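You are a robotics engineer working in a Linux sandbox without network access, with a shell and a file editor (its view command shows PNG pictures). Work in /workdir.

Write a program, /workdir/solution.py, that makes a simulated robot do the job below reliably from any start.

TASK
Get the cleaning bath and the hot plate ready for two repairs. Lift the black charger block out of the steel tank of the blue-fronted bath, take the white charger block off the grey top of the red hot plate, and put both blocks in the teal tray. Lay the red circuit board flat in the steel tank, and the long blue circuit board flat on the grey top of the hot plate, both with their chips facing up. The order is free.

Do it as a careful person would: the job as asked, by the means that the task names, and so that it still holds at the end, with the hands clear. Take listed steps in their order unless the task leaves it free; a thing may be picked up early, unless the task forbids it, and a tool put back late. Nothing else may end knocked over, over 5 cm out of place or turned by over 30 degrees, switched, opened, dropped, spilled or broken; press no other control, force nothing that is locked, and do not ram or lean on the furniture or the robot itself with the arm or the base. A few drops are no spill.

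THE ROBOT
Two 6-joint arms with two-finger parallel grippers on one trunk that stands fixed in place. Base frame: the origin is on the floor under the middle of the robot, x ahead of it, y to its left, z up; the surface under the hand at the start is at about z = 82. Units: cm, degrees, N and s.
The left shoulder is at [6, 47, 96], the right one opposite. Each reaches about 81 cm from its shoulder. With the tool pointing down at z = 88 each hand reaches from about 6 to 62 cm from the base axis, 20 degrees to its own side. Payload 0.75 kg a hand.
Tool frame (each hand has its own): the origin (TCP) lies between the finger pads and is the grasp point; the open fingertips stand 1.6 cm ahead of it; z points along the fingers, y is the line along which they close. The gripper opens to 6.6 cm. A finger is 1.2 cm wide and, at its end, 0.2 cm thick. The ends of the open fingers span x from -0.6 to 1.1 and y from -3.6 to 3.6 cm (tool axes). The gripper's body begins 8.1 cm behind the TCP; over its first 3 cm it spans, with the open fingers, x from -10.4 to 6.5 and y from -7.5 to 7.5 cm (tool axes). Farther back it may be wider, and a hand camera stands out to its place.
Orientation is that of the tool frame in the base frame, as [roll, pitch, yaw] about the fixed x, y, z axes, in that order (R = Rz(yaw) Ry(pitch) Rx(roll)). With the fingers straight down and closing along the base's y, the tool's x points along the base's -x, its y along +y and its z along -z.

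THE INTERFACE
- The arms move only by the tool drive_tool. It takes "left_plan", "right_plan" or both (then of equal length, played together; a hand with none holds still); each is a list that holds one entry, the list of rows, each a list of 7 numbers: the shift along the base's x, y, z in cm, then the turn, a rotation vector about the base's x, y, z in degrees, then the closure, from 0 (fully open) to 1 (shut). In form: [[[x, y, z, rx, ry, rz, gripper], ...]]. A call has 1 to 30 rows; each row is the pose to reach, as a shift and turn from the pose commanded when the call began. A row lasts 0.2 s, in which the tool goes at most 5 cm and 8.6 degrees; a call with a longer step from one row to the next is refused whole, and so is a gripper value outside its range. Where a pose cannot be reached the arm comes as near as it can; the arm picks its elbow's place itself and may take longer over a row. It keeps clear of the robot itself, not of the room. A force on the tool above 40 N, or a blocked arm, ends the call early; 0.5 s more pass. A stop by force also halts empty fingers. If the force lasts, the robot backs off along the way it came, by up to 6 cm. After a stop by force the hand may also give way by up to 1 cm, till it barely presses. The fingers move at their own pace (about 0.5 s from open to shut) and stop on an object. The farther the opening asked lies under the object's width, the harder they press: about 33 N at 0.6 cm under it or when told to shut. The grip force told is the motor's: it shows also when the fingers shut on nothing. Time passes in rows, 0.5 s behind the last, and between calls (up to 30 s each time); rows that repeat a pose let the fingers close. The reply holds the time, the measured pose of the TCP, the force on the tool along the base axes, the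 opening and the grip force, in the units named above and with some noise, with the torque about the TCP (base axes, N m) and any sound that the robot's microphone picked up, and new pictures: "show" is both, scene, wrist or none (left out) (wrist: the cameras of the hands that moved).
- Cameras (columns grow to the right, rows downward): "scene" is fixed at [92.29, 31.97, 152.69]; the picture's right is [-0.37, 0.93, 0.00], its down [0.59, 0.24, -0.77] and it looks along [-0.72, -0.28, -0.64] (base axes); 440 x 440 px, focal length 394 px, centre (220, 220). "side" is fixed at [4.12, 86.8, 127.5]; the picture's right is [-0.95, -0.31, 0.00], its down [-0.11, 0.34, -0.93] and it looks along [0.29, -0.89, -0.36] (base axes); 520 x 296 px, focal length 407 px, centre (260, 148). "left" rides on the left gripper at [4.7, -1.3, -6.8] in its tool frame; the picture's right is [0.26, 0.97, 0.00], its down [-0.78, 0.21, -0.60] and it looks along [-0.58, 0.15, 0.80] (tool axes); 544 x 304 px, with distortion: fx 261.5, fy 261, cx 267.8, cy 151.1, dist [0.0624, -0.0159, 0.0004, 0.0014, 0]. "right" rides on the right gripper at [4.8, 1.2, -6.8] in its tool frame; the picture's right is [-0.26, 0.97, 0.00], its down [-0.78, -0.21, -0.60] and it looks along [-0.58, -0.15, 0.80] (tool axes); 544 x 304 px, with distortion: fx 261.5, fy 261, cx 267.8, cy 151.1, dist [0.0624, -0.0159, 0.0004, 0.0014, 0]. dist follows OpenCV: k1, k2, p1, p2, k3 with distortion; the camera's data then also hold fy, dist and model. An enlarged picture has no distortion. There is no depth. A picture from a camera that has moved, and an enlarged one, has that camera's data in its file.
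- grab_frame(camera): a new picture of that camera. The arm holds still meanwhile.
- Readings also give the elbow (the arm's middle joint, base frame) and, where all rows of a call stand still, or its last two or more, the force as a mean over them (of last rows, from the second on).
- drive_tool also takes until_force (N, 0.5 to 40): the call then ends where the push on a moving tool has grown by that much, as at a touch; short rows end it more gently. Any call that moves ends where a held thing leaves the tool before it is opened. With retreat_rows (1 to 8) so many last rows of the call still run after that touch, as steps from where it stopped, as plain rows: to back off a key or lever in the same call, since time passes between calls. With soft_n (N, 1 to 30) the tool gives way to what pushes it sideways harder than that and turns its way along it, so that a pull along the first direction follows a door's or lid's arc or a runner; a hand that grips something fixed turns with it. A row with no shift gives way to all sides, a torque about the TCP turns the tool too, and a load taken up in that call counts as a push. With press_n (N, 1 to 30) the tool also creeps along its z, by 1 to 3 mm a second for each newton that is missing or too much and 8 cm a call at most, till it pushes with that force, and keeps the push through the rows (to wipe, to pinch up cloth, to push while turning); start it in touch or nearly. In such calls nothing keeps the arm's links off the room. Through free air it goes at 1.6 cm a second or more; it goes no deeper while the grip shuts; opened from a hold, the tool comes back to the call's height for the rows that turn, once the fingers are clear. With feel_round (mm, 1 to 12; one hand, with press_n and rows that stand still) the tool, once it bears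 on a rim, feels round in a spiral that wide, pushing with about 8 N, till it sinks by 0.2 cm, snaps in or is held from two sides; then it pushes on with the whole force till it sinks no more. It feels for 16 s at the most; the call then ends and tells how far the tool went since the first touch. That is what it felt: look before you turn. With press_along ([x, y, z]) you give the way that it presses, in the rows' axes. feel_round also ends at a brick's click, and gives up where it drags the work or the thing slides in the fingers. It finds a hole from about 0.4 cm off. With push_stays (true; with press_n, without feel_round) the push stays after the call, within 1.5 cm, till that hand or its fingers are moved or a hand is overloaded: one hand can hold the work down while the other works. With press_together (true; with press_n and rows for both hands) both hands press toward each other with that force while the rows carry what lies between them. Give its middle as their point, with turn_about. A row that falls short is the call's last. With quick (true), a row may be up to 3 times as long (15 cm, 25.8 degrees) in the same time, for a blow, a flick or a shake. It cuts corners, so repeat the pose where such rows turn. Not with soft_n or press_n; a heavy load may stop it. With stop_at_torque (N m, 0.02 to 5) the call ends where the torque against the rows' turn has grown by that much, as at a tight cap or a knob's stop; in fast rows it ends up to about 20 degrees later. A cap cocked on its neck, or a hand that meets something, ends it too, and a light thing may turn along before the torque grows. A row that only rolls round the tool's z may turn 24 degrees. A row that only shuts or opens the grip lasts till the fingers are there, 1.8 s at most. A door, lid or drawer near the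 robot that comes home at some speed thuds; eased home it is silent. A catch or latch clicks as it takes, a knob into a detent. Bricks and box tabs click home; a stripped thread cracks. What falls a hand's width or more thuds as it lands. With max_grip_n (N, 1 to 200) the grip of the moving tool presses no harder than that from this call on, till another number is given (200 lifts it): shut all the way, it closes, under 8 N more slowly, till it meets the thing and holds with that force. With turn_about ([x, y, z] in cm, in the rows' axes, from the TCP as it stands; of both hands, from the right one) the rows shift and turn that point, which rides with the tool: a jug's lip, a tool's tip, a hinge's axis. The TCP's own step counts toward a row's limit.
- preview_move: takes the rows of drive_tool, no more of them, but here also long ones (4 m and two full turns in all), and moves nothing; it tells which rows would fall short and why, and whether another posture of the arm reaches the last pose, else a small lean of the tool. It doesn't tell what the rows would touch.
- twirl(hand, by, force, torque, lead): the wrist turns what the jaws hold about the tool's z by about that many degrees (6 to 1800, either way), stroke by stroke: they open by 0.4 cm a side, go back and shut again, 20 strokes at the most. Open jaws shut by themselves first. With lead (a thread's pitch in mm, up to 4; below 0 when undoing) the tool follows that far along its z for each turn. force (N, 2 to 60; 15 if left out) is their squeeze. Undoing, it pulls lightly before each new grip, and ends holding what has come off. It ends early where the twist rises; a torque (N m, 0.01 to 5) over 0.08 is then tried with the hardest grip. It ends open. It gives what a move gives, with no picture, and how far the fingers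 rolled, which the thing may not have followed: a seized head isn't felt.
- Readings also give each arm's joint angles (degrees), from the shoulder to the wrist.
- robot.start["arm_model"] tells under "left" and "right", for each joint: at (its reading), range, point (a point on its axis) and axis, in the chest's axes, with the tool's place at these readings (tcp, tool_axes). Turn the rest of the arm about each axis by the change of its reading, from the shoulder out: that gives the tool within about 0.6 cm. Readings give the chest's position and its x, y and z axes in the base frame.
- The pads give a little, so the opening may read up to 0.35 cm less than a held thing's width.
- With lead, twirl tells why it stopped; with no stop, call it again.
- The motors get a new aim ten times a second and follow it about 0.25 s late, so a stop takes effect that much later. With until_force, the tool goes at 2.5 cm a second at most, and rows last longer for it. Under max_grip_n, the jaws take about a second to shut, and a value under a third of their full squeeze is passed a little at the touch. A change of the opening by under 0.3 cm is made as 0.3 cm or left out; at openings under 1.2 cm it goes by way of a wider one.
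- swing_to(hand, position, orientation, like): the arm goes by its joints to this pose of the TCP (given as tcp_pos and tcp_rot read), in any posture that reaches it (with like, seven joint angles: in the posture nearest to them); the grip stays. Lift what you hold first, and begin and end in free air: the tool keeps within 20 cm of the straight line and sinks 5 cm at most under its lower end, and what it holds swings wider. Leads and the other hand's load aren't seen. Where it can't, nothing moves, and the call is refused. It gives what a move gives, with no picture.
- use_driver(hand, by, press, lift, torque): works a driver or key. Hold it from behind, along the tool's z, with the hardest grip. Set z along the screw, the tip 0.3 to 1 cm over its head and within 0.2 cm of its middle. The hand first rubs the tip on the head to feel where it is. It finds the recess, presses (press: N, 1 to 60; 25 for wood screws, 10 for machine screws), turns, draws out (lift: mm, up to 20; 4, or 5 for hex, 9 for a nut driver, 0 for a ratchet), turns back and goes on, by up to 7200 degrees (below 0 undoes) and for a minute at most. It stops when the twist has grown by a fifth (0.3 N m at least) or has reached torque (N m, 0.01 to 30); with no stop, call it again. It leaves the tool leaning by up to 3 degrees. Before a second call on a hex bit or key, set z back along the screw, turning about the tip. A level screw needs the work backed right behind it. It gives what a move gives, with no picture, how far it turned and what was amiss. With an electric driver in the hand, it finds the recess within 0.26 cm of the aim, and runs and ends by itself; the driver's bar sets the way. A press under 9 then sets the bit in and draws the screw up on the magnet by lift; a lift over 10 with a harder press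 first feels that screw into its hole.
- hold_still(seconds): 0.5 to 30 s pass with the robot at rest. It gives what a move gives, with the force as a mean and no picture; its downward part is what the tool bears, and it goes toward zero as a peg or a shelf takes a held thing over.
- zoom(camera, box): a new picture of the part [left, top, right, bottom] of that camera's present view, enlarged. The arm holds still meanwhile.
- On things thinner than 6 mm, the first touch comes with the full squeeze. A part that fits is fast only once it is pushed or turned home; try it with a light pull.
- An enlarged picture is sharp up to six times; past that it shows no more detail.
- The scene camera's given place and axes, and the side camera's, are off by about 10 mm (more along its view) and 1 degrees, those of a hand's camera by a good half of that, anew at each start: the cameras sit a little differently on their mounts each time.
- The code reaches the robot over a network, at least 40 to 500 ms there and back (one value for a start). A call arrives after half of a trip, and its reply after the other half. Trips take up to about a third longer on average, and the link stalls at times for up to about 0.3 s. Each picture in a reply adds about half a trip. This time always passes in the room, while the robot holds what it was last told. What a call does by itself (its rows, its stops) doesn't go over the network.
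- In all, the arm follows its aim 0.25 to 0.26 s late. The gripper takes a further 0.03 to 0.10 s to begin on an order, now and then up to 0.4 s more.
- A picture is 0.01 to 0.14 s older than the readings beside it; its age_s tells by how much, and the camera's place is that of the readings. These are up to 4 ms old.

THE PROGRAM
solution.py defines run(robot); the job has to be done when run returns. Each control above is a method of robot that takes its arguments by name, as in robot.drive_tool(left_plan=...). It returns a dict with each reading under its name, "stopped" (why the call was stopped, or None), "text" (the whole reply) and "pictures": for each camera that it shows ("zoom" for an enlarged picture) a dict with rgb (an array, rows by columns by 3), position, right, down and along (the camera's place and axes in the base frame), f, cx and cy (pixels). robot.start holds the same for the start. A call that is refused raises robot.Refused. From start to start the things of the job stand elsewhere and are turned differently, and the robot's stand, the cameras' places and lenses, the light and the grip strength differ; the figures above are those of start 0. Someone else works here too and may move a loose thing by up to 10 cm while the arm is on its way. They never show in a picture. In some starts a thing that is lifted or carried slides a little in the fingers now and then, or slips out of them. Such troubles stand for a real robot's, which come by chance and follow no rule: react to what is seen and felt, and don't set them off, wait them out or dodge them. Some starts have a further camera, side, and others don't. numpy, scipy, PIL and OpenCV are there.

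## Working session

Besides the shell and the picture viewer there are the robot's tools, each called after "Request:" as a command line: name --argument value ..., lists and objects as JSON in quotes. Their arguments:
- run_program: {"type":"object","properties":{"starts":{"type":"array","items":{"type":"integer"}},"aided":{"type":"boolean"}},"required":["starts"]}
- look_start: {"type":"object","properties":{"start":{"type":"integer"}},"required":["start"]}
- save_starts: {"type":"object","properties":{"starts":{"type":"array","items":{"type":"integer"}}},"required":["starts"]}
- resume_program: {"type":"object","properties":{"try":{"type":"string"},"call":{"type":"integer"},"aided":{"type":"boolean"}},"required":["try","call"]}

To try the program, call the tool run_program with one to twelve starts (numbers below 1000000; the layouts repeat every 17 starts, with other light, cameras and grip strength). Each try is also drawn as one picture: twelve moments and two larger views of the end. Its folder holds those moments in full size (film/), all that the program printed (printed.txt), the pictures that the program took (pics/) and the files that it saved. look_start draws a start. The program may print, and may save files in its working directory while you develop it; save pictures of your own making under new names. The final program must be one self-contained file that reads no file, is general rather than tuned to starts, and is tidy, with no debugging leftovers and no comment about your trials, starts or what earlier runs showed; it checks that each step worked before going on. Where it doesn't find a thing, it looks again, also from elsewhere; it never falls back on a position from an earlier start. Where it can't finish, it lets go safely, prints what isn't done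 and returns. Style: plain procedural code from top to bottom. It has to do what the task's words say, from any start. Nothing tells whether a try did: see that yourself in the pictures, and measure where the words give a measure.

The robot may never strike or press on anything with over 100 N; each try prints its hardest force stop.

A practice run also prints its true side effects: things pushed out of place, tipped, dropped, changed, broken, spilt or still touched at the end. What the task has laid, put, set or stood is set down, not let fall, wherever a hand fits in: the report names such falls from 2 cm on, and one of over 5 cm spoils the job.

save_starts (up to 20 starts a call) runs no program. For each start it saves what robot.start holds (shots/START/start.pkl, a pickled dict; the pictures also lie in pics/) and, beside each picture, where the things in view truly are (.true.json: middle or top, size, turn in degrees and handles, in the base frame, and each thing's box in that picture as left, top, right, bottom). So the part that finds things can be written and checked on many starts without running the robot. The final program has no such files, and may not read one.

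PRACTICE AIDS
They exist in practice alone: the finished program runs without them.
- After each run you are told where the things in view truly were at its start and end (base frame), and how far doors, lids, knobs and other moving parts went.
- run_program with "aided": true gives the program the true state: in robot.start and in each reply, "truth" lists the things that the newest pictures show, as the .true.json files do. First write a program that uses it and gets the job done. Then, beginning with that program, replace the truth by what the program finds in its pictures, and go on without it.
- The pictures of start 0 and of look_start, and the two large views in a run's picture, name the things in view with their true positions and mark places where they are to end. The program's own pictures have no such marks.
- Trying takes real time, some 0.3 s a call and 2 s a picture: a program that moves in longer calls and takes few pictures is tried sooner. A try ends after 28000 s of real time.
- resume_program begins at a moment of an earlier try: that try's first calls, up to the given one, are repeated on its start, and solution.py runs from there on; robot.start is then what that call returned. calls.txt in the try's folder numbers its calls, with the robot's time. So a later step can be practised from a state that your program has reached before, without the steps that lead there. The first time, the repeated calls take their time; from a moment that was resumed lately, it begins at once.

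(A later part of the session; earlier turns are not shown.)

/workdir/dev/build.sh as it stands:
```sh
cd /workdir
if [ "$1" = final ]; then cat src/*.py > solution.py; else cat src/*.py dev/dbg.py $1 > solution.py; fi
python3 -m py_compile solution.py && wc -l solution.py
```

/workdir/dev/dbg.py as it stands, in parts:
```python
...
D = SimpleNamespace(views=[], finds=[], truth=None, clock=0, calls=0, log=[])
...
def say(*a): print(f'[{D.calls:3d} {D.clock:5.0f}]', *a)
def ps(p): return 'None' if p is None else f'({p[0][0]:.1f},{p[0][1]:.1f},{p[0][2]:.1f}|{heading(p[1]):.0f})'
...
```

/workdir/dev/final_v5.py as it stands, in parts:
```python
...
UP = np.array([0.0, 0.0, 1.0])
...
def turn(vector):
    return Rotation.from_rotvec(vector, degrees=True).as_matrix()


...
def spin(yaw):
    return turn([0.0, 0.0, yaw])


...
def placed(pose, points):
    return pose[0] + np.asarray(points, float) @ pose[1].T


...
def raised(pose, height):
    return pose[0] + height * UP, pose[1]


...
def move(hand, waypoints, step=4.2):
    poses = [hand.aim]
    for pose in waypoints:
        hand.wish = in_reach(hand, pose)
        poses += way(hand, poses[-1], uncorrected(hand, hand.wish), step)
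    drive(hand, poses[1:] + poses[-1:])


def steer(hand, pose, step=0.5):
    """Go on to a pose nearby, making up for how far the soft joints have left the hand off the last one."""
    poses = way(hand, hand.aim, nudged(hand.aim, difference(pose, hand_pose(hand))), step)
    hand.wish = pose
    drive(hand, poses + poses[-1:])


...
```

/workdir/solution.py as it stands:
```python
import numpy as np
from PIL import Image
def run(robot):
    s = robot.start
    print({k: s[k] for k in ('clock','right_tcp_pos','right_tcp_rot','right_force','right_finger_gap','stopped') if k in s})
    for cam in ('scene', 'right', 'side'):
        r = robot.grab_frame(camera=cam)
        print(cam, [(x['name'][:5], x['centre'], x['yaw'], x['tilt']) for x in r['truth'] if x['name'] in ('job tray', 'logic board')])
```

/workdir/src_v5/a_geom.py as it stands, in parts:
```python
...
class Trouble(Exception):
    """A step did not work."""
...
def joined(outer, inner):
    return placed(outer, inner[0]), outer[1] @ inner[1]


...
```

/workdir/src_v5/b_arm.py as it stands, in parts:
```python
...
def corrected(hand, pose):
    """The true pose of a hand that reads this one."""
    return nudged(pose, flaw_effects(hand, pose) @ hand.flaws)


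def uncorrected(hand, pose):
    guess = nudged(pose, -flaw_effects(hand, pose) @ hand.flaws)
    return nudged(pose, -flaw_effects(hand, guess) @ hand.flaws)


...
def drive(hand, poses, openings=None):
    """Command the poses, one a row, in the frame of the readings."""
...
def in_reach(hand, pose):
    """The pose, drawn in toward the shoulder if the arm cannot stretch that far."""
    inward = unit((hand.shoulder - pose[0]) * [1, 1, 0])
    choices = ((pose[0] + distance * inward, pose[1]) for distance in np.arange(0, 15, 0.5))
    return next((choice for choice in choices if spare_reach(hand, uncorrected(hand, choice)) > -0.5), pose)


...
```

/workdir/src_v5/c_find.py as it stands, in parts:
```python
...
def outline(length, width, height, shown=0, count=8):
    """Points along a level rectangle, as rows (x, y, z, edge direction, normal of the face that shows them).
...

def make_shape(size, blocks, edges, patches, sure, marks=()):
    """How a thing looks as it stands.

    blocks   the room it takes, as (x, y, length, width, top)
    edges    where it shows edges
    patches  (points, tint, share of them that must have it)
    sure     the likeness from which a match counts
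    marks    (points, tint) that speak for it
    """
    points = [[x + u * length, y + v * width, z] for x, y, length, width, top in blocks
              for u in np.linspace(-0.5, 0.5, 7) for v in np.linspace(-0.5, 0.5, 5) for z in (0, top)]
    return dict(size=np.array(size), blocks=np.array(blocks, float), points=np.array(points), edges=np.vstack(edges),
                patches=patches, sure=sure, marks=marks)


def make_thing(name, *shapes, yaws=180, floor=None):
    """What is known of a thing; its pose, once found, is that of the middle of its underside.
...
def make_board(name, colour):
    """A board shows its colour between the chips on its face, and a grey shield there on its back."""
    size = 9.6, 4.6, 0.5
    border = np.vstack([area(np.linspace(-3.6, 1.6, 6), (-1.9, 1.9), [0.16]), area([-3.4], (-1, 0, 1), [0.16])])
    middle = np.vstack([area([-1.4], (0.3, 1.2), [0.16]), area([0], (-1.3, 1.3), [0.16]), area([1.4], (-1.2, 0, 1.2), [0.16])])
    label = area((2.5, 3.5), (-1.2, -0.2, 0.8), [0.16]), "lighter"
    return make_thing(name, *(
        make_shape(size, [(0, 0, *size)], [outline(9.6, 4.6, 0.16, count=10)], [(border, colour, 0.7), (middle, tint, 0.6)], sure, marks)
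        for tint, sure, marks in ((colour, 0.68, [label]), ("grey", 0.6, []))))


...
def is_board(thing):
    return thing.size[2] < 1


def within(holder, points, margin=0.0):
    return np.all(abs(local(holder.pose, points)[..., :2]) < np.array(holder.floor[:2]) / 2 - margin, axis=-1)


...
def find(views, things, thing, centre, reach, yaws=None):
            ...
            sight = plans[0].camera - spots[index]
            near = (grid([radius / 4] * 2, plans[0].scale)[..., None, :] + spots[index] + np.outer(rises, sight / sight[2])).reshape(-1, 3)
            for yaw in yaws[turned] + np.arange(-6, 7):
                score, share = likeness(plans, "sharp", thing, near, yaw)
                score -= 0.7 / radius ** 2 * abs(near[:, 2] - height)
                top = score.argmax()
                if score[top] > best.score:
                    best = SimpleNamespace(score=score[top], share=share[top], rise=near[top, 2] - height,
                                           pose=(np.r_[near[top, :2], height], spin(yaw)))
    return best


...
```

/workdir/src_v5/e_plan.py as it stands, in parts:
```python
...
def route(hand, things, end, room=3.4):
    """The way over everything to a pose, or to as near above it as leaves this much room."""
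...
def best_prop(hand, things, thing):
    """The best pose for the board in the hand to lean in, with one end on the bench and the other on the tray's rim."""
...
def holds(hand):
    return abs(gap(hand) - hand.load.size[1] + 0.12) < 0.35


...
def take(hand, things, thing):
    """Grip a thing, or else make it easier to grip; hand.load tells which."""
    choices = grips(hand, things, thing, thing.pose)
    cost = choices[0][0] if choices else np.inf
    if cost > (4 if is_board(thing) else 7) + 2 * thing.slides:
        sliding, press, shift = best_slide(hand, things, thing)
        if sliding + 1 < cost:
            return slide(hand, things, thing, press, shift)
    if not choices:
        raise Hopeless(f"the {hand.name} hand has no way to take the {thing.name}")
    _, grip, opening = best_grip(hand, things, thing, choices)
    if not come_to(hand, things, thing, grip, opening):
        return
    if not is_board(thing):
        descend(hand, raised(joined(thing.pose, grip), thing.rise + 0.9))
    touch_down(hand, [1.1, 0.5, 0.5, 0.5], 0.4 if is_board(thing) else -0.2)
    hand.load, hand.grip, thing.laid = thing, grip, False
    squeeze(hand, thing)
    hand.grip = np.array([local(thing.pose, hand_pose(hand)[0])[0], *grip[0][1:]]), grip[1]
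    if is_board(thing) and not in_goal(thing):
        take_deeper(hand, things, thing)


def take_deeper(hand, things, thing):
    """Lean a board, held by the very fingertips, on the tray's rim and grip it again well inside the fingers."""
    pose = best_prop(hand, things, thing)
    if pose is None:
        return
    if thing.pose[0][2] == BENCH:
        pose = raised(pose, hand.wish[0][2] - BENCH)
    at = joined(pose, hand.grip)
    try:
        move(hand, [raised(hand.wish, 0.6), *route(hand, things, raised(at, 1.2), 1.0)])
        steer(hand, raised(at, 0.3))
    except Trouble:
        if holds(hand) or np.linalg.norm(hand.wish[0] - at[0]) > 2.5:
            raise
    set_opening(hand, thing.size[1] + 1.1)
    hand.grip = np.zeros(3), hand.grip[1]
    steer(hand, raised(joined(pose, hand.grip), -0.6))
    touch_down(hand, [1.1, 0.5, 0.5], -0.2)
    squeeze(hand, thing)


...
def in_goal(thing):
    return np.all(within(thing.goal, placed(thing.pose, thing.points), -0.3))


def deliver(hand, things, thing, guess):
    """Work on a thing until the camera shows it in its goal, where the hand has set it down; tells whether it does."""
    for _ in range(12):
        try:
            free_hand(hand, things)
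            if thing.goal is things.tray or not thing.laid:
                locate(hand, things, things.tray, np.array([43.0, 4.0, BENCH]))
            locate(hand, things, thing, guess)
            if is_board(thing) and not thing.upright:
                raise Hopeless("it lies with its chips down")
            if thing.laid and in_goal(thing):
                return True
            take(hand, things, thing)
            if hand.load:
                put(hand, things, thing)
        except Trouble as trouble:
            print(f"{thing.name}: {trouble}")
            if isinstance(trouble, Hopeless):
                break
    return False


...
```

```bash
cd /workdir; cp dev/final_v5.py solution.py; python3 - <<'E'
import re
def sub(path, old, new):
    s=open(path).read(); assert s.count(old)==1, (path, old, s.count(old)); open(path,'w').write(s.replace(old,new))
c='src/c_find.py'; e='src/e_plan.py'
sub(c,'def make_shape(size, blocks, edges, patches, sure, marks=()):','def make_shape(size, blocks, edges, patches, sure, marks=(), slope=0):')
sub(c,'''    marks    (points, tint) that speak for it
''','''    marks    (points, tint) that speak for it
    slope    how steeply it leans, with its x upward
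''')
sub(c,'patches=patches, sure=sure, marks=marks)','patches=patches, sure=sure, marks=marks, slope=slope)')
sub(c,'''    """A board shows its colour between the chips on its face, and a grey shield there on its back."""
    size = 9.6, 4.6, 0.5
''','''    """A board lies face up, or face down with a grey shield in its middle, or leans face up on the tray's rim."""
    size, slope = (9.6, 4.6, 0.5), 17
    blocks, edges = [(0, 0, *size)], outline(9.6, 4.6, 0.16, count=10)
''')
sub(c,'''    return make_thing(name, *(
        make_shape(size, [(0, 0, *size)], [outline(9.6, 4.6, 0.16, count=10)], [(border, colour, 0.7), (middle, tint, 0.6)], sure, marks)
        for tint, sure, marks in ((colour, 0.68, [label]), ("grey", 0.6, []))))
''','''    leaning_edges, leaning_face = (np.c_[rows[:, :3] @ turn([0, -slope, 0]).T + 1.45 * UP, rows[:, 3:]]
                                   for rows in (edges, np.vstack([border[abs(border[:, 0]) < 1.7], middle])))
    return make_thing(name, make_shape(size, blocks, [edges], [(border, colour, 0.7), (middle, colour, 0.6)], 0.68, [label]),
                      make_shape(size, blocks, [edges], [(border, colour, 0.7), (middle, "grey", 0.6)], 0.6),
                      make_shape(size, blocks, [leaning_edges], [(leaning_face, colour, 0.6)], 0.6, slope=slope))
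''')
sub(c,'pose=(np.r_[near[top, :2], height], spin(yaw)))','pose=(np.r_[near[top, :2], height], spin(yaw) @ turn([0, -thing.slope, 0])))')
sub(e,'''    if cost > (4 if is_board(thing) else 7) + 2 * thing.slides:''','''    if cost > (4 if is_board(thing) else 7) + 2 * thing.slides and not thing.slope:''')
sub(e,'''    if is_board(thing) and not in_goal(thing):
        take_deeper''','''    if is_board(thing) and not thing.slope and not in_goal(thing):
        take_deeper''')
sub(e,'''    try:
        move(hand, [raised(hand.wish, 0.6), *route(hand, things, raised(at, 1.2), 1.0)])
        steer(hand, raised(at, 0.3))
    except Trouble:
        if holds(hand) or np.linalg.norm(hand.wish[0] - at[0]) > 2.5:
            raise
''','''    move(hand, [raised(hand.wish, 0.6), *route(hand, things, raised(at, 1.2), 1.0)])
    steer(hand, raised(at, 0.3))
''')
sub(e,'''    return np.all(within(thing.goal, placed(thing.pose, thing.points), -0.3))''','''    return not thing.slope and np.all(within(thing.goal, placed(thing.pose, thing.points), -0.3))''')
sub(e,'''            if is_board(thing) and not thing.upright:''','''            if is_board(thing) and not thing.upright and not thing.slope:''')
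E
cat dev/off.py; cat dev/x_drop.py; cat dev/t_false.py
```

```text
import sys,glob,re; sys.path.insert(0,'/workdir/dev')
import lib
from lib import sheet, views, outline as masked, load
for f in sorted(glob.glob('/workdir/src/*.py')): exec(open(f).read())
np.set_printoptions(precision=2, suppress=True, linewidth=200)
import copy,time,pickle
TH=make_things(); BY={t.name:t for t in vars(TH).values()}
def replay(d,f):
    vs=[]
    for i,p in f['views']:
        v=copy.copy(d['views'][i]); v.pose=p; vs.append(v)
    for k,p in f['poses'].items(): getattr(TH,k).pose=p
    return vs,BY[f['thing']]
def draw(v,th,pose,z=1):
    im=cv2.resize(v.rgb.astype('u1'),None,fx=z,fy=z,interpolation=cv2.INTER_CUBIC)
    if pose is None: return im
    W=placed(pose,th.edges[:,:3]); N=np.c_[th.edges[:,4:],0*th.edges[:,0]]@pose[1].T
    for p,w,n in zip(project(v,W),W,N):
        if (v.pose[0]-w)@n>=0: cv2.circle(im,tuple(int(round((a+.5)*z-.5)) for a in p),1+(z>1.5),(0,255,0) if not n.any() else (255,255,0),-1)
    return im
def parts(vs,th,pose):
    sp=pose[0][None]; pl=[make_plan(v,th,sp) for v in vs]; y=heading(pose[1]); out=[]
    for lay,rows in [('sharp',th.edges[i:i+32]) for i in range(0,len(th.edges),32)]+[(t,r) for r,t,_ in th.patches]+[(t,r) for r,t in th.marks]:
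        a,b,c=read_off(pl,lay,rows,sp,y)[:,0]; out.append(f'{lay} {a/max(b,1):.2f} ({b:.0f}/{c:.0f})')
    return ' '.join(out)

# ---- experiment: let go of the load somewhere on its way, then look
import random
DROPS = dict(n={}, per=2)
_carry0 = carry
def truth_near(thing):
    out = []
    for t in D.truth or []:
        if t['name'] == ('logic board' if is_board(thing) else 'wall charger'):
            out.append((t['centre'], t['tilt'], t['foot_top_z'], t['yaw'], t['size']))
    return out
def carry(hand, things, pose):
    th = hand.load
    k = DROPS['n'].get(th.name, 0)
    at, low = joined(pose, hand.grip), 0.9 if is_board(hand.load) else 4.6
    if k >= DROPS['per'] or is_board(th): return _carry0(hand, things, pose)
    if np.linalg.norm(at[0] - hand.wish[0]) < 1.5: return _carry0(hand, things, pose)
    DROPS['n'][th.name] = k + 1
    path = [raised(hand.wish, 0.6), raised(hand.wish, 1.8)] + route(hand, things, raised(at, low + 3.5), 5.2) + [raised(at, low + 3.5), raised(at, low + 1.7)]
    poses = [hand.aim]
    for p in path: poses += way(hand, poses[-1], uncorrected(hand, p), 4.2)
    rnd = random.Random(int(abs(hand.aim[0][0] * 1e5)))
    i = rnd.randint(3, len(poses) - 3)
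    poses = poses[1:i + 4]
    say('DROP', th.name, 'row', i, 'at', ps(corrected(hand, poses[min(i + 1, len(poses) - 1)])))
    tilt = poses[i - 1][1] @ spin(rnd.choice([0, 90, 180, 270]))[:, 0]
    poses = [nudged(p, np.r_[0, 0, 0, tilt * 4 * min(j, 6)]) for j, p in enumerate(poses)]
    poses = [q for a, b in zip([hand.aim] + poses, poses) for q in way(hand, a, b, 4.6)]; i = len(poses) - 4
    hand.wish = corrected(hand, poses[-1]); hand.wish = hand.wish[0], path[-1][1] if 0 else hand.wish[1]
    drive(hand, poses, [hand.opening] * i + [th.size[1] + 0.5] * (len(poses) - i))
    raise Trouble('dropped on purpose')
_locate0 = locate
def locate(hand, things, thing, guess):
    if not thing.goal: return _locate0(hand, things, thing, guess)
    try: _locate0(hand, things, thing, guess)
    finally: say('TRUTH', thing.name, ps(thing.pose), truth_near(thing))
exec(open('/workdir/dev/off.py').read())
from multiprocessing import Pool
jobs=[]
for s,lo,hi in (('014_start109',28,64),('011_start21',0,999),('011_start20',0,999)):
    d=pickle.load(open(f'runs/{s}/views.pkl','rb')); seen=set()
    for f in d['finds']:
        i=f['views'][0][0]
        if f['reach']==14 and len(f['views'])==1 and lo<=i<=hi and i not in seen and f['thing']!='tray' and f['poses']['tray'] and f['centre'][0]>38 and f['centre'][2]<85:
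            seen.add(i); jobs.append((s,i,d['views'][i],f))
def one(j):
    s,i,v,f=j; v.pose=f['views'][0][1]; v.rgb=v.rgb.astype('f4'); v.clear=v.clear.astype('f4')
    for k,p in f['poses'].items(): getattr(TH,k).pose=p
    th=TH.white if v.hand=='right' else TH.black
    m=recognise(v,TH,th,f['centre'],14)
    tr=[np.array(t['centre'][:2]) for t in v.truth if t['name']=='wall charger']
    if not m.pose: return ''
    true=any(np.linalg.norm(t-m.pose[0][:2])<3 for t in tr)
    if m.merit>0.85 and m.share>.75 and (not true or s[4:]=='start109'): return f"{s[9:]}:{i} {th.name[0]}{[k for k,x in enumerate(th.shapes) if x is m.shape][0]} {m.merit:.2f} {'TRUE' if true else m.pose[0][:2].round()}; "
    return ''
print(len(jobs))
with Pool(2) as p: print(''.join(p.map(one,jobs)))
```

```bash
cd /workdir; cat > dev/x_lean.py <<'E'

# ---- experiment: let go of the board near the end of the hop
import random
DROPS = dict(n={}, per=1)
_deeper0 = take_deeper
def truth_near(thing):
    return [(t['centre'], t['yaw'], t['tilt']) for t in D.truth or [] if t['name'] in ('logic board', 'job tray') and t['centre'][0] < 54]
def take_deeper(hand, things, thing):
    k = DROPS['n'].get(thing.name, 0)
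    if k >= DROPS['per']: return _deeper0(hand, things, thing)
    DROPS['n'][thing.name] = k + 1
    pose = best_prop(hand, things, thing)
    if pose is None: return
    if thing.pose[0][2] == BENCH: pose = raised(pose, hand.wish[0][2] - BENCH)
    at = joined(pose, hand.grip)
    poses = [hand.aim]
    for p in [raised(hand.wish, 0.6), *route(hand, things, raised(at, 1.2), 1.0)]: poses += way(hand, poses[-1], uncorrected(hand, in_reach(hand, p)), 4.2)
    rnd = random.Random(int(abs(hand.aim[0][0] * 1e5)))
    back = rnd.randint(1, 5)
    poses = poses[1:len(poses) - back]
    say('DROP', thing.name, 'back', back, 'at', ps(corrected(hand, poses[-1])), 'for', ps(at))
    hand.wish = corrected(hand, poses[-1])
    drive(hand, poses + poses[-1:] * 2, [hand.opening] * len(poses) + [5.6] * 2)
    raise Trouble('dropped on purpose')
_locate0 = locate
def locate(hand, things, thing, guess):
    if not is_board(thing): return _locate0(hand, things, thing, guess)
    try: _locate0(hand, things, thing, guess)
    finally: say('TRUTH', thing.name, ps(thing.pose), 'slope', thing.slope, truth_near(thing)); thing.slope and D.summary.append('LEAN')
E
sh dev/build.sh dev/x_lean.py
```

```text
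1257 solution.py
```

Request:
run_program --starts '[500,501,502,503,504,505]' --aided true

```text
start 500: the program ran to its end; ended at 442 s after 286 calls; force stops 0; side effects: none; picture: runs/025_start500/film.png
truly, at the start (base frame, cm): wall charger middle [41.6, 33.1, 92.5], turned -92.0 degrees; job tray middle [46.0, 5.0, 83.2], turned 0.0 degrees; wall charger middle [50.0, -24.8, 92.5], turned 34.0 degrees; logic board middle [32.8, 8.5, 82.2], turned 98.0 degrees; ultrasonic bath tank top [41.7, 33.1, 91.2], turned -90.0 degrees; logic board middle [31.4, -9.1, 82.2], turned -175.0 degrees; preheater plate top [44.0, -29.0, 91.2], turned -90.0 degrees; ultrasonic bath stop button middle [32.8, 25.4, 87.0], slid to -0.0 (shut 0.0, open 0.3); ultrasonic bath start button middle [32.8, 29.0, 87.0], slid to -0.0 (shut 0.0, open 0.3); ultrasonic bath middle [41.7, 33.1, 89.3], turned -90.0 degrees; ultrasonic bath time dial middle [32.0, 34.0, 86.5], turned to 120.0 degrees (shut 0.0, open 240.0); preheater heat dial middle [34.0, -29.3, 85.6], turned to 0.0 degrees (shut 0.0, open 240.0); preheater middle [44.0, -29.0, 86.6], turned -90.0 degrees; preheater power switch middle [34.6, -35.5, 86.0], turned to -12.0 degrees (shut -12.0, open 12.0); tweezers middle [57.0, -18.0, 82.4], turned -80.0 degrees; mended lead left plug middle [57.0, 18.6, 82.6], turned -88.0 degrees
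truly, at the end (base frame, cm): wall charger middle [45.7, 8.6, 83.7], turned -138.0 degrees; job tray middle [46.6, 5.2, 83.2], turned 2.0 degrees; wall charger middle [46.9, -0.3, 83.7], turned 2.0 degrees; logic board middle [40.4, 32.3, 91.4], turned 90.0 degrees; ultrasonic bath tank top [41.7, 33.1, 91.2], turned -90.0 degrees; logic board middle [44.0, -29.7, 91.4], turned 151.0 degrees; preheater plate top [44.0, -29.0, 91.2], turned -90.0 degrees; ultrasonic bath time dial middle [32.0, 34.0, 86.5], turned to 120.0 degrees (shut 0.0, open 240.0); ultrasonic bath start button middle [32.8, 29.0, 87.0], slid to -0.0 (shut 0.0, open 0.3); preheater power switch middle [34.6, -35.5, 86.0], turned to -12.0 degrees (shut -12.0, open 12.0); preheater heat dial middle [34.0, -29.3, 85.6], turned to 0.0 degrees (shut 0.0, open 240.0); ultrasonic bath stop button middle [32.8, 25.4, 87.0], slid to -0.0 (shut 0.0, open 0.3); ultrasonic bath middle [41.7, 33.1, 89.3], turned -90.0 degrees; preheater middle [44.0, -29.0, 86.6], turned -90.0 degrees; ultrasonic bath cord middle [48.8, 43.0, 83.0]; ultrasonic bath plug middle [47.9, 52.1, 84.0], turned -86.0 degrees
truly, parts that move: ultrasonic bath stop button slides from 0 (shut) to 3 (open) mm: -0 at the start, -0 to -0 on the way, -0 at the end; ultrasonic bath start button slides from 0 (shut) to 3 (open) mm: -0 at the start, -0 to -0 on the way, -0 at the end; ultrasonic bath time dial turns from 0 (shut) to 240 (open) degrees: 120 at the start, 120 to 120 on the way, 120 at the end; preheater heat dial turns from 0 (shut) to 240 (open) degrees: 0 at the start, 0 to 0 on the way, 0 at the end; preheater power switch turns from -12 (shut) to 12 (open) degrees: -12 at the start, -12 to -12 on the way, -12 at the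 end; board holder screw knob turns from 0 (shut) to 630 (open) degrees: 0 at the start, 0 to 0 on the way, 0 at the end
                                                                                                                                                                                                                                                                                                                                                                                                                                                                                                                                                                                                                                                                                                                                                                                                                                                                                                                                                                                                                                                                                                                                                                                                                                                                                                                                                                                                                                                                                                                                                                                                                                                                                                                                                                                                                                                                                                                                                                                                                                                                                                                                                                                                                                                                                                                                                                       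                                                    ['white charger:ok', 'blue board:ok', 'black charger:ok', 'red board:ok', 'white charger:ok', 'blue board:ok', 'black charger:ok', 'red board:ok'] 286 calls 60 pictures

start 501: the program ran to its end; ended at 532 s after 285 calls; force stops 0; side effects: none; picture: runs/025_start501/film.png
truly, at the start (base frame, cm): wall charger middle [36.6, 33.1, 92.5], turned -92.0 degrees; job tray middle [41.0, 5.0, 83.2], turned 0.0 degrees; wall charger middle [42.0, -28.1, 92.5], turned -75.0 degrees; logic board middle [27.2, 7.1, 82.2], turned -101.0 degrees; ultrasonic bath tank top [36.7, 33.1, 91.2], turned -90.0 degrees; logic board middle [27.2, -11.9, 82.2], turned 54.0 degrees; preheater plate top [39.0, -29.0, 91.2], turned -90.0 degrees; ultrasonic bath stop button middle [27.8, 25.4, 87.0], slid to -0.0 (shut 0.0, open 0.3); ultrasonic bath start button middle [27.8, 29.0, 87.0], slid to -0.0 (shut 0.0, open 0.3); preheater middle [39.0, -29.0, 86.6], turned -90.0 degrees; ultrasonic bath middle [36.7, 33.1, 89.3], turned -90.0 degrees; preheater heat dial middle [29.0, -29.3, 85.6], turned to 0.0 degrees (shut 0.0, open 240.0); ultrasonic bath time dial middle [27.0, 34.0, 86.5], turned to 120.0 degrees (shut 0.0, open 240.0); mended lead right plug middle [53.0, -7.6, 82.6], turned -88.0 degrees; tweezers middle [52.0, -18.0, 82.4], turned -80.0 degrees; mended lead left half middle [52.1, 12.3, 82.4]
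truly, at the end (base frame, cm): wall charger middle [40.6, 9.6, 83.7], turned -130.0 degrees; job tray middle [41.4, 5.1, 83.2], turned 0.0 degrees; wall charger middle [41.2, 1.1, 83.7], turned -40.0 degrees; logic board middle [36.1, 32.4, 91.4], turned -89.0 degrees; ultrasonic bath tank top [36.7, 33.1, 91.2], turned -90.0 degrees; logic board middle [39.0, -31.7, 91.4], turned -8.0 degrees; preheater plate top [39.0, -29.0, 91.2], turned -90.0 degrees; ultrasonic bath time dial middle [27.0, 34.0, 86.5], turned to 120.0 degrees (shut 0.0, open 240.0); preheater power switch middle [29.6, -35.5, 86.0], turned to -12.0 degrees (shut -12.0, open 12.0); preheater heat dial middle [29.0, -29.3, 85.6], turned to 0.0 degrees (shut 0.0, open 240.0); ultrasonic bath middle [36.7, 33.1, 89.3], turned -90.0 degrees; preheater middle [39.0, -29.0, 86.6], turned -90.0 degrees; ultrasonic bath cord middle [43.8, 43.0, 83.0]; ultrasonic bath plug middle [42.8, 52.2, 84.0], turned -86.0 degrees; preheater cord middle [51.1, -33.8, 83.7]; screwdriver middle [50.7, -37.2, 82.6], turned 0.0 degrees
truly, parts that move: ultrasonic bath stop button slides from 0 (shut) to 3 (open) mm: -0 at the start, -0 to -0 on the way, -0 at the end; ultrasonic bath start button slides from 0 (shut) to 3 (open) mm: -0 at the start, -0 to -0 on the way, -0 at the end; preheater heat dial turns from 0 (shut) to 240 (open) degrees: 0 at the start, 0 to 0 on the way, 0 at the end; ultrasonic bath time dial turns from 0 (shut) to 240 (open) degrees: 120 at the start, 120 to 120 on the way, 120 at the end; preheater power switch turns from -12 (shut) to 12 (open) degrees: -12 at the start, -12 to -12 on the way, -12 at the end; board holder screw knob turns from 0 (shut) to 630 (open) degrees: 0 at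 the start, 0 to 0 on the way, 0 at the end; board holder jaw slides from 0 (shut) to 14 (open) mm: 0 at the start, 0 to 0 on the way, 0 at the end
                                                                                                                                                                                                                                                                                                                                                                                                                                                                                                                                                                                                                                                                                                                                                                                                                                                                                                                                                                                                                                                                                                                                                                                                                                                                                                                                                                                                                                                                                                                                                                                                                                                                                                                                                                                                                                                                                                                                                                                                                                                                                                                                                                                                                                                                                                                                            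                                            ['white charger:ok', '! the held thing left the tool;', 'blue board:ok', 'black charger:ok', 'red board:ok', 'white charger:ok', 'blue board:ok', 'black charger:ok', 'red board:ok'] 285 calls 61 pictures

start 502: the program ran to its end; ended at 572 s after 361 calls; force stops 0; side effects: none; picture: runs/025_start502/film.png
truly, at the start (base frame, cm): wall charger middle [41.6, 33.1, 92.5], turned -92.0 degrees; job tray middle [46.0, 5.0, 83.2], turned 0.0 degrees; wall charger middle [48.7, -28.1, 92.5], turned 157.0 degrees; logic board middle [31.8, 9.8, 82.2], turned 136.0 degrees; ultrasonic bath tank top [41.7, 33.1, 91.2], turned -90.0 degrees; logic board middle [33.1, -14.8, 82.2], turned 120.0 degrees; preheater plate top [44.0, -29.0, 91.2], turned -90.0 degrees; preheater heat dial middle [34.0, -29.3, 85.6], turned to 0.0 degrees (shut 0.0, open 240.0); ultrasonic bath stop button middle [32.8, 25.4, 87.0], slid to -0.0 (shut 0.0, open 0.3); preheater middle [44.0, -29.0, 86.6], turned -90.0 degrees; ultrasonic bath start button middle [32.8, 29.0, 87.0], slid to -0.0 (shut 0.0, open 0.3); preheater power switch middle [34.6, -35.5, 86.0], turned to -12.0 degrees (shut -12.0, open 12.0); mended lead right plug middle [58.0, -7.6, 82.6], turned -88.0 degrees; tweezers middle [57.0, -18.0, 82.4], turned -80.0 degrees; ultrasonic bath time dial middle [32.0, 34.0, 86.5], turned to 120.0 degrees (shut 0.0, open 240.0); mended lead right half middle [57.9, -1.3, 82.4]
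truly, at the end (base frame, cm): wall charger middle [45.2, 9.2, 83.7], turned -140.0 degrees; job tray middle [45.8, 4.8, 83.2], turned 0.0 degrees; wall charger middle [46.5, 1.1, 83.7], turned 180.0 degrees; logic board middle [40.4, 32.4, 91.4], turned 92.0 degrees; ultrasonic bath tank top [41.7, 33.1, 91.2], turned -90.0 degrees; logic board middle [43.4, -29.1, 91.4], turned 61.0 degrees; preheater plate top [44.0, -29.0, 91.2], turned -90.0 degrees; ultrasonic bath time dial middle [32.0, 34.0, 86.5], turned to 120.0 degrees (shut 0.0, open 240.0); preheater power switch middle [34.6, -35.5, 86.0], turned to -12.0 degrees (shut -12.0, open 12.0); preheater heat dial middle [34.0, -29.3, 85.6], turned to 0.0 degrees (shut 0.0, open 240.0); ultrasonic bath middle [41.7, 33.1, 89.3], turned -90.0 degrees; preheater middle [44.0, -29.0, 86.6], turned -90.0 degrees; ultrasonic bath cord middle [48.8, 43.0, 83.1]; ultrasonic bath plug middle [48.0, 52.1, 84.1], turned -87.0 degrees; preheater cord middle [56.1, -33.8, 83.7]; screwdriver middle [55.7, -37.2, 82.6], turned 0.0 degrees
truly, parts that move: preheater heat dial turns from 0 (shut) to 240 (open) degrees: 0 at the start, 0 to 0 on the way, 0 at the end; ultrasonic bath stop button slides from 0 (shut) to 3 (open) mm: -0 at the start, -0 to -0 on the way, -0 at the end; ultrasonic bath start button slides from 0 (shut) to 3 (open) mm: -0 at the start, -0 to -0 on the way, -0 at the end; preheater power switch turns from -12 (shut) to 12 (open) degrees: -12 at the start, -12 to -12 on the way, -12 at the end; ultrasonic bath time dial turns from 0 (shut) to 240 (open) degrees: 120 at the start, 120 to 120 on the way, 120 at the end; board holder screw knob turns from 0 (shut) to 630 (open) degrees: 0 at the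 start, 0 to 0 on the way, 0 at the end; board holder jaw slides from 0 (shut) to 14 (open) mm: 0 at the start, 0 to 0 on the way, 0 at the end
                                                                                                                                                                                                                                                                                                                                                                                                                                                                                                                                                                                                                                                                                                                                                                                                                                                                                                                                                                                                                                                                                                                                                                                                                                                                                                                                                                                                                                                                                                                                                                                                                                                                                                                                                                                                                                                                                                                                                                                                                                                                                                                                                                                                                                                                                                                                                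                                              ['white charger:ok', 'slid', 'moved? blue board', 'blue board:ok', 'black charger:ok', 'red board:ok', 'white charger:ok', 'blue board:ok', 'black charger:ok', 'red board:ok'] 361 calls 74 pictures

start 503: the program ran to its end; ended at 594 s after 325 calls; force stops 0; side effects: none; picture: runs/025_start503/film.png
truly, at the start (base frame, cm): wall charger middle [36.6, 33.1, 92.5], turned -92.0 degrees; job tray middle [41.0, 5.0, 83.2], turned 0.0 degrees; wall charger middle [41.3, -30.8, 92.5], turned -84.0 degrees; logic board middle [29.1, 4.5, 82.2], turned -25.0 degrees; ultrasonic bath tank top [36.7, 33.0, 91.2], turned -90.0 degrees; logic board middle [33.9, -16.2, 82.2], turned 93.0 degrees; preheater plate top [39.0, -29.0, 91.2], turned -90.0 degrees; ultrasonic bath stop button middle [27.8, 25.4, 87.0], slid to -0.0 (shut 0.0, open 0.3); ultrasonic bath start button middle [27.8, 29.0, 87.0], slid to -0.0 (shut 0.0, open 0.3); ultrasonic bath middle [36.8, 33.0, 89.3], turned -90.0 degrees; mended lead left half middle [52.1, 12.3, 82.4]; ultrasonic bath time dial middle [27.0, 34.0, 86.5], turned to 120.0 degrees (shut 0.0, open 240.0); mended lead left plug middle [52.0, 18.6, 82.6], turned -88.0 degrees; preheater heat dial middle [28.9, -29.3, 85.6], turned to 0.0 degrees (shut 0.0, open 240.0); sleeved splice middle [52.5, 5.5, 82.6], turned -88.0 degrees; preheater middle [39.0, -29.0, 86.6], turned -90.0 degrees
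truly, at the end (base frame, cm): wall charger middle [40.5, 10.7, 83.7], turned -130.0 degrees; job tray middle [41.3, 5.8, 83.2], turned 0.0 degrees; wall charger middle [40.8, 1.1, 83.7], turned -42.0 degrees; logic board middle [35.7, 33.0, 91.4], turned -89.0 degrees; ultrasonic bath tank top [36.7, 33.1, 91.2], turned -90.0 degrees; logic board middle [38.4, -30.8, 91.4], turned 152.0 degrees; preheater plate top [39.0, -29.0, 91.2], turned -90.0 degrees; ultrasonic bath time dial middle [27.0, 34.0, 86.5], turned to 120.0 degrees (shut 0.0, open 240.0); ultrasonic bath start button middle [27.8, 29.0, 87.0], slid to -0.0 (shut 0.0, open 0.3); preheater power switch middle [29.6, -35.5, 86.0], turned to -12.0 degrees (shut -12.0, open 12.0); ultrasonic bath middle [36.8, 33.1, 89.3], turned -90.0 degrees; ultrasonic bath stop button middle [27.8, 25.4, 87.0], slid to -0.0 (shut 0.0, open 0.3); preheater heat dial middle [28.9, -29.3, 85.6], turned to 0.0 degrees (shut 0.0, open 240.0); preheater middle [39.0, -29.0, 86.6], turned -90.0 degrees; ultrasonic bath cord middle [43.8, 43.0, 83.1]; ultrasonic bath plug middle [43.0, 52.0, 84.1], turned -87.0 degrees
truly, parts that move: ultrasonic bath stop button slides from 0 (shut) to 3 (open) mm: -0 at the start, -0 to -0 on the way, -0 at the end; ultrasonic bath start button slides from 0 (shut) to 3 (open) mm: -0 at the start, -0 to -0 on the way, -0 at the end; ultrasonic bath time dial turns from 0 (shut) to 240 (open) degrees: 120 at the start, 120 to 120 on the way, 120 at the end; preheater heat dial turns from 0 (shut) to 240 (open) degrees: 0 at the start, 0 to 0 on the way, 0 at the end; preheater power switch turns from -12 (shut) to 12 (open) degrees: -12 at the start, -12 to -12 on the way, -12 at the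 end; board holder screw knob turns from 0 (shut) to 630 (open) degrees: 0 at the start, 0 to 0 on the way, 0 at the end
                                                                                                                                                                                                                                                                                                                                                                                                                                                                                                                                                                                                                                                                                                                                                                                                                                                                                                                                                                                                                                                                                                                                                                                                                                                                                                                                                                                                                                                                                                                                                                                                                                                                                                                                                                                                                                                                                                                                                                                                                                                                                                                                                                                                                                                                                                                                                                       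                    ['moved? white charger', 'white charger:ok', 'slid', 'blue board:ok', 'black charger:ok', 'red board:ok', 'white charger:ok', 'blue board:ok', 'black charger:ok', 'red board:ok'] 325 calls 69 pictures

start 504: the program ran to its end; ended at 542 s after 357 calls; force stops 0; side effects: none; picture: runs/025_start504/film.png
truly, at the start (base frame, cm): wall charger middle [36.6, 33.1, 92.5], turned -92.0 degrees; job tray middle [43.3, 6.3, 83.4], turned 179.0 degrees; wall charger middle [44.3, -31.2, 92.5], turned 165.0 degrees; logic board middle [28.2, 8.6, 82.2], turned -13.0 degrees; ultrasonic bath tank top [36.7, 33.0, 91.2], turned -90.0 degrees; logic board middle [29.6, -8.0, 82.2], turned -42.0 degrees; preheater plate top [39.0, -29.0, 91.2], turned -90.0 degrees; ultrasonic bath stop button middle [27.8, 25.4, 87.0], slid to -0.0 (shut 0.0, open 0.3); preheater middle [39.0, -29.0, 86.6], turned -90.0 degrees; preheater heat dial middle [28.9, -29.3, 85.6], turned to 0.0 degrees (shut 0.0, open 240.0); ultrasonic bath start button middle [27.8, 29.0, 87.0], slid to -0.0 (shut 0.0, open 0.3); ultrasonic bath middle [36.8, 33.0, 89.3], turned -90.0 degrees; ultrasonic bath time dial middle [27.0, 34.0, 86.5], turned to 120.0 degrees (shut 0.0, open 240.0); preheater power switch middle [29.6, -35.5, 86.0], turned to -12.0 degrees (shut -12.0, open 12.0); tweezers middle [52.0, -18.0, 82.4], turned -80.0 degrees; mended lead right plug middle [53.0, -7.6, 82.6], turned -88.0 degrees
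truly, at the end (base frame, cm): wall charger middle [43.4, 12.1, 83.8], turned -132.0 degrees; job tray middle [43.6, 7.6, 83.4], turned 179.0 degrees; wall charger middle [43.3, 3.4, 83.8], turned 178.0 degrees; logic board middle [35.6, 32.7, 91.4], turned 89.0 degrees; ultrasonic bath tank top [36.7, 33.1, 91.2], turned -90.0 degrees; logic board middle [38.8, -28.8, 91.4], turned -20.0 degrees; preheater plate top [39.0, -29.0, 91.2], turned -90.0 degrees; ultrasonic bath time dial middle [27.0, 34.0, 86.5], turned to 120.0 degrees (shut 0.0, open 240.0); preheater power switch middle [29.6, -35.5, 86.0], turned to -12.0 degrees (shut -12.0, open 12.0); ultrasonic bath start button middle [27.8, 29.0, 87.0], slid to -0.0 (shut 0.0, open 0.3); ultrasonic bath middle [36.7, 33.1, 89.3], turned -90.0 degrees; preheater heat dial middle [29.0, -29.3, 85.6], turned to 0.0 degrees (shut 0.0, open 240.0); ultrasonic bath stop button middle [27.8, 25.4, 87.0], slid to -0.0 (shut 0.0, open 0.3); preheater middle [39.0, -29.0, 86.6], turned -90.0 degrees; ultrasonic bath cord middle [43.8, 43.0, 83.1]; ultrasonic bath plug middle [43.1, 52.0, 84.1], turned -87.0 degrees
truly, parts that move: ultrasonic bath stop button slides from 0 (shut) to 3 (open) mm: -0 at the start, -0 to -0 on the way, -0 at the end; preheater heat dial turns from 0 (shut) to 240 (open) degrees: 0 at the start, 0 to 0 on the way, 0 at the end; ultrasonic bath start button slides from 0 (shut) to 3 (open) mm: -0 at the start, -0 to -0 on the way, -0 at the end; ultrasonic bath time dial turns from 0 (shut) to 240 (open) degrees: 120 at the start, 120 to 120 on the way, 120 at the end; preheater power switch turns from -12 (shut) to 12 (open) degrees: -12 at the start, -12 to -12 on the way, -12 at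 the end; board holder screw knob turns from 0 (shut) to 630 (open) degrees: 0 at the start, 0 to 0 on the way, 0 at the end; board holder jaw slides from 0 (shut) to 14 (open) mm: 0 at the start, 0 to 0 on the way, 0 at the end
                                                                                                                                                                                                                                                                                                                                                                                                                                                                                                                                                                                                                                                                                                                                                                                                                                                                                                                                                                                                                                                                                                                                                                                                                                                                                                                                                                                                                                                                                                                                                                                                                                                                                                                                                                                                                                                                                                                                                                                                                                                                                                                                                                                                                                                           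                                                                                                                                   ['white charger:ok', 'moved? blue board', 'slid', 'blue board:ok', 'black charger:ok', 'red board:ok', 'white charger:ok', 'blue board:ok', 'black charger:ok', 'red board:ok'] 357 calls 74 pictures

start 505: the program ran to its end; ended at 566 s after 329 calls; force stops 0; side effects: none; picture: runs/025_start505/film.png
truly, at the start (base frame, cm): wall charger middle [36.6, 33.1, 92.5], turned -92.0 degrees; job tray middle [42.2, 10.5, 83.4], turned -5.0 degrees; wall charger middle [39.5, -25.6, 92.5], turned 155.0 degrees; logic board middle [26.0, 2.6, 82.2], turned 3.0 degrees; ultrasonic bath tank top [36.7, 33.1, 91.2], turned -90.0 degrees; logic board middle [27.1, -12.5, 82.2], turned 100.0 degrees; preheater plate top [39.0, -29.0, 91.2], turned -90.0 degrees; ultrasonic bath stop button middle [27.8, 25.4, 87.0], slid to -0.0 (shut 0.0, open 0.3); ultrasonic bath start button middle [27.8, 29.0, 87.0], slid to -0.0 (shut 0.0, open 0.3); ultrasonic bath middle [36.7, 33.1, 89.3], turned -90.0 degrees; ultrasonic bath time dial middle [27.0, 34.0, 86.5], turned to 120.0 degrees (shut 0.0, open 240.0); preheater heat dial middle [29.0, -29.3, 85.6], turned to 0.0 degrees (shut 0.0, open 240.0); mended lead left plug middle [52.0, 18.6, 82.6], turned -88.0 degrees; mended lead left half middle [52.1, 12.3, 82.4]; preheater middle [39.0, -29.0, 86.6], turned -90.0 degrees; sleeved splice middle [52.5, 5.5, 82.6], turned -88.0 degrees
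truly, at the end (base frame, cm): wall charger middle [41.8, 15.3, 83.8], turned 178.0 degrees; job tray middle [42.5, 10.3, 83.4], turned -4.0 degrees; wall charger middle [41.2, 5.0, 83.8], turned 176.0 degrees; logic board middle [35.7, 33.2, 91.4], turned 92.0 degrees; ultrasonic bath tank top [36.7, 33.1, 91.2], turned -90.0 degrees; logic board middle [37.1, -29.7, 91.4], turned 118.0 degrees; preheater plate top [39.0, -29.0, 91.2], turned -90.0 degrees; preheater power switch middle [29.6, -35.5, 86.0], turned to -12.0 degrees (shut -12.0, open 12.0); ultrasonic bath stop button middle [27.8, 25.4, 87.0], slid to -0.0 (shut 0.0, open 0.3); ultrasonic bath middle [36.7, 33.1, 89.3], turned -90.0 degrees; preheater heat dial middle [29.0, -29.3, 85.6], turned to 0.0 degrees (shut 0.0, open 240.0); preheater middle [39.0, -29.0, 86.6], turned -90.0 degrees; ultrasonic bath cord middle [43.8, 43.0, 83.1]; ultrasonic bath plug middle [43.1, 52.0, 84.1], turned -87.0 degrees; preheater cord middle [51.1, -33.8, 83.7]; screwdriver middle [50.7, -37.2, 82.6], turned 0.0 degrees
truly, parts that move: ultrasonic bath stop button slides from 0 (shut) to 3 (open) mm: -0 at the start, -0 to -0 on the way, -0 at the end; ultrasonic bath start button slides from 0 (shut) to 3 (open) mm: -0 at the start, -0 to -0 on the way, -0 at the end; ultrasonic bath time dial turns from 0 (shut) to 240 (open) degrees: 120 at the start, 120 to 120 on the way, 120 at the end; preheater heat dial turns from 0 (shut) to 240 (open) degrees: 0 at the start, 0 to 0 on the way, 0 at the end; preheater power switch turns from -12 (shut) to 12 (open) degrees: -12 at the start, -12 to -12 on the way, -12 at the end; board holder jaw slides from 0 (shut) to 14 (open) mm: 0 at the start, 0 to 0 on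 the way, 0 at the end; board holder screw knob turns from 0 (shut) to 630 (open) degrees: 0 at the start, 0 to 0 on the way, 0 at the end
                                                                                                                                                                                                                                                                                                                                                                                                                                                                                                                                                                                                                                                                                                                                                                                                                                                                                                                                                                                                                                                                                                                                                                                                                                                                                                                                                                                                                                                                                                                                                                                                                                                                                                                                                                                                                                                                                                                                                                                                                                                                                                                                                                                                                                                                                                                                                     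                    ['white charger:ok', 'slid', 'moved? blue board', 'moved? blue board', 'blue board:ok', 'black charger:ok', 'red board:ok', 'white charger:ok', 'blue board:ok', 'black charger:ok', 'red board:ok'] 329 calls 71 pictures
```

```bash
cd /workdir; for s in 500 501 502 503 504 505; do echo == $s; grep -v "^ *$" runs/025_start$s/printed.txt | awk '/DROP/{print; f=1} f&&/find (red|blue)/{print} f&&/TRUTH/{print; f=0}' | cut -c1-210; done
```

```text
== 500
[132   211] DROP blue board back 4 at (36.2,-8.4,85.6|92) for (44.5,-7.5,84.2|90)
[141   224]   find blue board v[35] r14 0.96/1.00 (34.6,-9.4,82.0|-88) rise 0.4 0.2s
[141   224] TRUTH blue board (34.6,-9.4,82.0|-88) slope 0 [([46.0, 5.0, 83.2], 0.0, 0), ([32.8, 8.5, 82.2], 98.0, 0), ([35.4, -9.2, 82.2], -177.0, 0)]
[225   348] DROP red board back 2 at (34.8,4.8,85.3|2) for (35.8,4.2,83.8|-0)
[234   362]   find red board v[50] r14 0.95/0.97 (33.5,6.0,82.0|-180) rise 0.8 0.3s
[234   362] TRUTH red board (33.5,6.0,82.0|-180) slope 0 [([46.6, 5.2, 83.2], 2.0, 0), ([34.8, 7.9, 82.2], 91.0, 0), ([44.0, -29.7, 91.4], 151.0, 0)]
== 501
[129   244] DROP blue board back 3 at (36.6,-8.8,85.8|96) for (39.1,-7.9,84.9|86)
[138   261]   find blue board v[35] r14 0.67/1.00 (36.6,-8.7,82.0|94) rise -0.8 0.4s
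[138   261]   find blue board v[35] r14 0.37/1.00 (36.6,-11.3,82.0|-87) rise -0.4 0.3s
[138   261]   find blue board v[35] r14 0.66/0.97 (35.8,-10.4,82.0|99) rise 1.2 0.3s
[141   267]   find blue board v[36] r14 0.77/0.93 (36.7,-10.0,82.0|93) rise 0.8 0.3s
[141   267]   find blue board v[36] r14 0.44/1.00 (36.7,-11.1,82.0|-87) rise 1.2 0.3s
[141   267]   find blue board v[36] r14 0.61/0.88 (35.9,-10.0,82.0|97) rise 1.2 0.2s
[141   267] TRUTH blue board (36.7,-10.0,82.0|93) slope 0 [([41.2, 4.5, 83.2], 0.0, 0), ([27.2, 7.1, 82.2], -101.0, 0), ([36.9, -9.4, 83.6], 11.0, 16)]
[224   419] DROP red board back 5 at (27.6,6.4,85.0|-12) for (31.4,5.9,84.1|-3)
[233   435]   find red board v[51] r14 0.93/1.00 (26.6,6.8,82.0|-13) rise 0.4 0.3s
[233   435] TRUTH red board (26.6,6.8,82.0|-13) slope 0 [([41.4, 5.1, 83.2], 0.0, 0), ([27.4, 7.5, 82.2], -101.0, 0), ([39.0, -31.7, 91.4], -8.0, 0)]
== 502
[156   252] DROP blue board back 1 at (36.1,0.1,85.1|-0) for (36.1,0.1,83.4|-0)
[165   266]   find blue board v[40] r14 0.73/0.95 (35.4,-1.2,82.0|-173) rise 0.0 0.3s
[165   266]   find blue board v[40] r14 0.43/0.70 (33.6,-1.7,82.0|-172) rise 1.2 0.2s
[165   266]   find blue board v[40] r14 0.59/0.95 (35.2,-1.5,82.0|2) rise 0.0 0.2s
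[165   266] TRUTH blue board (35.4,-1.2,82.0|-173) slope 0 [([45.7, 4.8, 83.2], 0.0, 0), ([31.8, 9.8, 82.2], 136.0, 0), ([35.8, -3.4, 83.7], 92.0, 17)]
[292   459] DROP red board back 2 at (36.7,6.7,85.7|-176) for (37.3,6.3,84.5|179)
[301   477]   find red board v[62] r14 0.74/0.97 (35.7,7.1,82.0|-176) rise 0.8 0.3s
[301   477]   find red board v[62] r14 0.38/0.75 (33.7,7.2,82.0|-179) rise 1.6 0.3s
[301   477]   find red board v[62] r14 0.75/0.97 (35.6,7.3,82.0|8) rise 0.8 0.2s
[304   482]   find red board v[63] r14 0.82/1.00 (35.5,7.2,82.0|-171) rise 1.6 0.3s
[304   482] TRUTH red board (35.5,7.2,82.0|-171) slope 0 [([45.8, 4.8, 83.2], 0.0, 0), ([35.3, 7.1, 83.6], 97.0, 16), ([43.4, -29.1, 91.4], 61.0, 0)]
== 503
[164   310] DROP blue board back 2 at (38.1,-7.3,85.4|81) for (38.7,-7.2,84.1|87)
[173   326]   find blue board v[44] r14 0.79/1.00 (37.9,-8.4,82.0|-100) rise 1.2 0.3s
[173   326] TRUTH blue board (37.9,-8.4,82.0|-100) slope 0 [([40.9, 5.1, 83.2], 0.0, 0), ([29.1, 4.5, 82.2], -25.0, 0), ([38.8, -8.7, 83.6], 177.0, 16)]
[262   479] DROP red board back 1 at (29.2,4.2,84.9|179) for (29.2,4.2,83.4|179)
[271   498]   find red board v[59] r14 0.80/1.00 (30.5,5.2,82.0|-4) rise 0.8 0.3s
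[271   498] TRUTH red board (30.5,5.2,82.0|-4) slope 0 [([41.3, 5.5, 83.2], 0.0, 0), ([31.0, 5.2, 83.6], -90.0, 17), ([38.4, -30.8, 91.4], 152.0, 0)]
== 504
[165   257] DROP blue board back 4 at (40.5,-8.3,85.2|76) for (42.6,-7.1,83.6|90)
[174   270]   find blue board v[44] r14 0.76/1.00 (39.4,-8.7,82.0|73) rise 1.2 0.4s
[174   270]   find blue board v[44] r14 0.43/1.00 (39.7,-7.6,82.0|71) rise 1.6 0.3s
[174   270]   find blue board v[44] r14 0.67/1.00 (39.3,-8.9,82.0|75) rise 0.0 0.3s
[174   270] TRUTH blue board (39.4,-8.7,82.0|73) slope 0 [([43.3, 6.2, 83.4], 179.0, 1), ([28.2, 8.6, 82.2], -13.0, 0), ([39.0, -8.6, 83.5], -15.0, 15)]
[291   440] DROP red board back 1 at (33.6,7.9,85.2|-3) for (33.6,7.9,84.0|-3)
[300   457]   find red board v[63] r14 0.77/1.00 (32.7,7.9,82.0|175) rise 0.8 0.3s
[300   457]   find red board v[63] r14 0.36/0.72 (29.2,8.5,82.0|173) rise 1.6 0.3s
[300   457]   find red board v[63] r14 0.78/1.00 (32.7,8.1,82.0|-2) rise 0.4 0.2s
[303   462]   find red board v[64] r14 0.82/1.00 (32.4,8.0,82.0|-179) rise 1.6 0.3s
[303   462] TRUTH red board (32.4,8.0,82.0|-179) slope 0 [([43.6, 7.6, 83.4], 179.0, 1), ([33.5, 7.9, 83.6], 89.0, 17), ([38.8, -28.8, 91.4], -20.0, 0)]
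== 505
[154   263] DROP blue board back 5 at (34.9,-2.0,84.9|62) for (38.2,0.6,84.4|84)
[163   278]   find blue board v[41] r14 0.79/1.00 (33.5,-2.8,82.0|-122) rise 1.6 0.3s
[163   278] TRUTH blue board (33.5,-2.8,82.0|-122) slope 0 [([42.1, 10.5, 83.4], -5.0, 1), ([26.0, 2.6, 82.2], 3.0, 0), ([35.5, -3.9, 83.5], 151.0, 14)]
[265   460] DROP red board back 1 at (33.2,9.5,85.1|-4) for (33.2,9.5,83.9|-4)
[274   476]   find red board v[61] r14 0.80/1.00 (31.8,9.1,82.0|169) rise 0.4 0.3s
[274   476] TRUTH red board (31.8,9.1,82.0|169) slope 0 [([42.5, 10.3, 83.4], -4.0, 1), ([32.0, 9.4, 83.6], 84.0, 16), ([37.1, -29.7, 91.4], 118.0, 0)]
```

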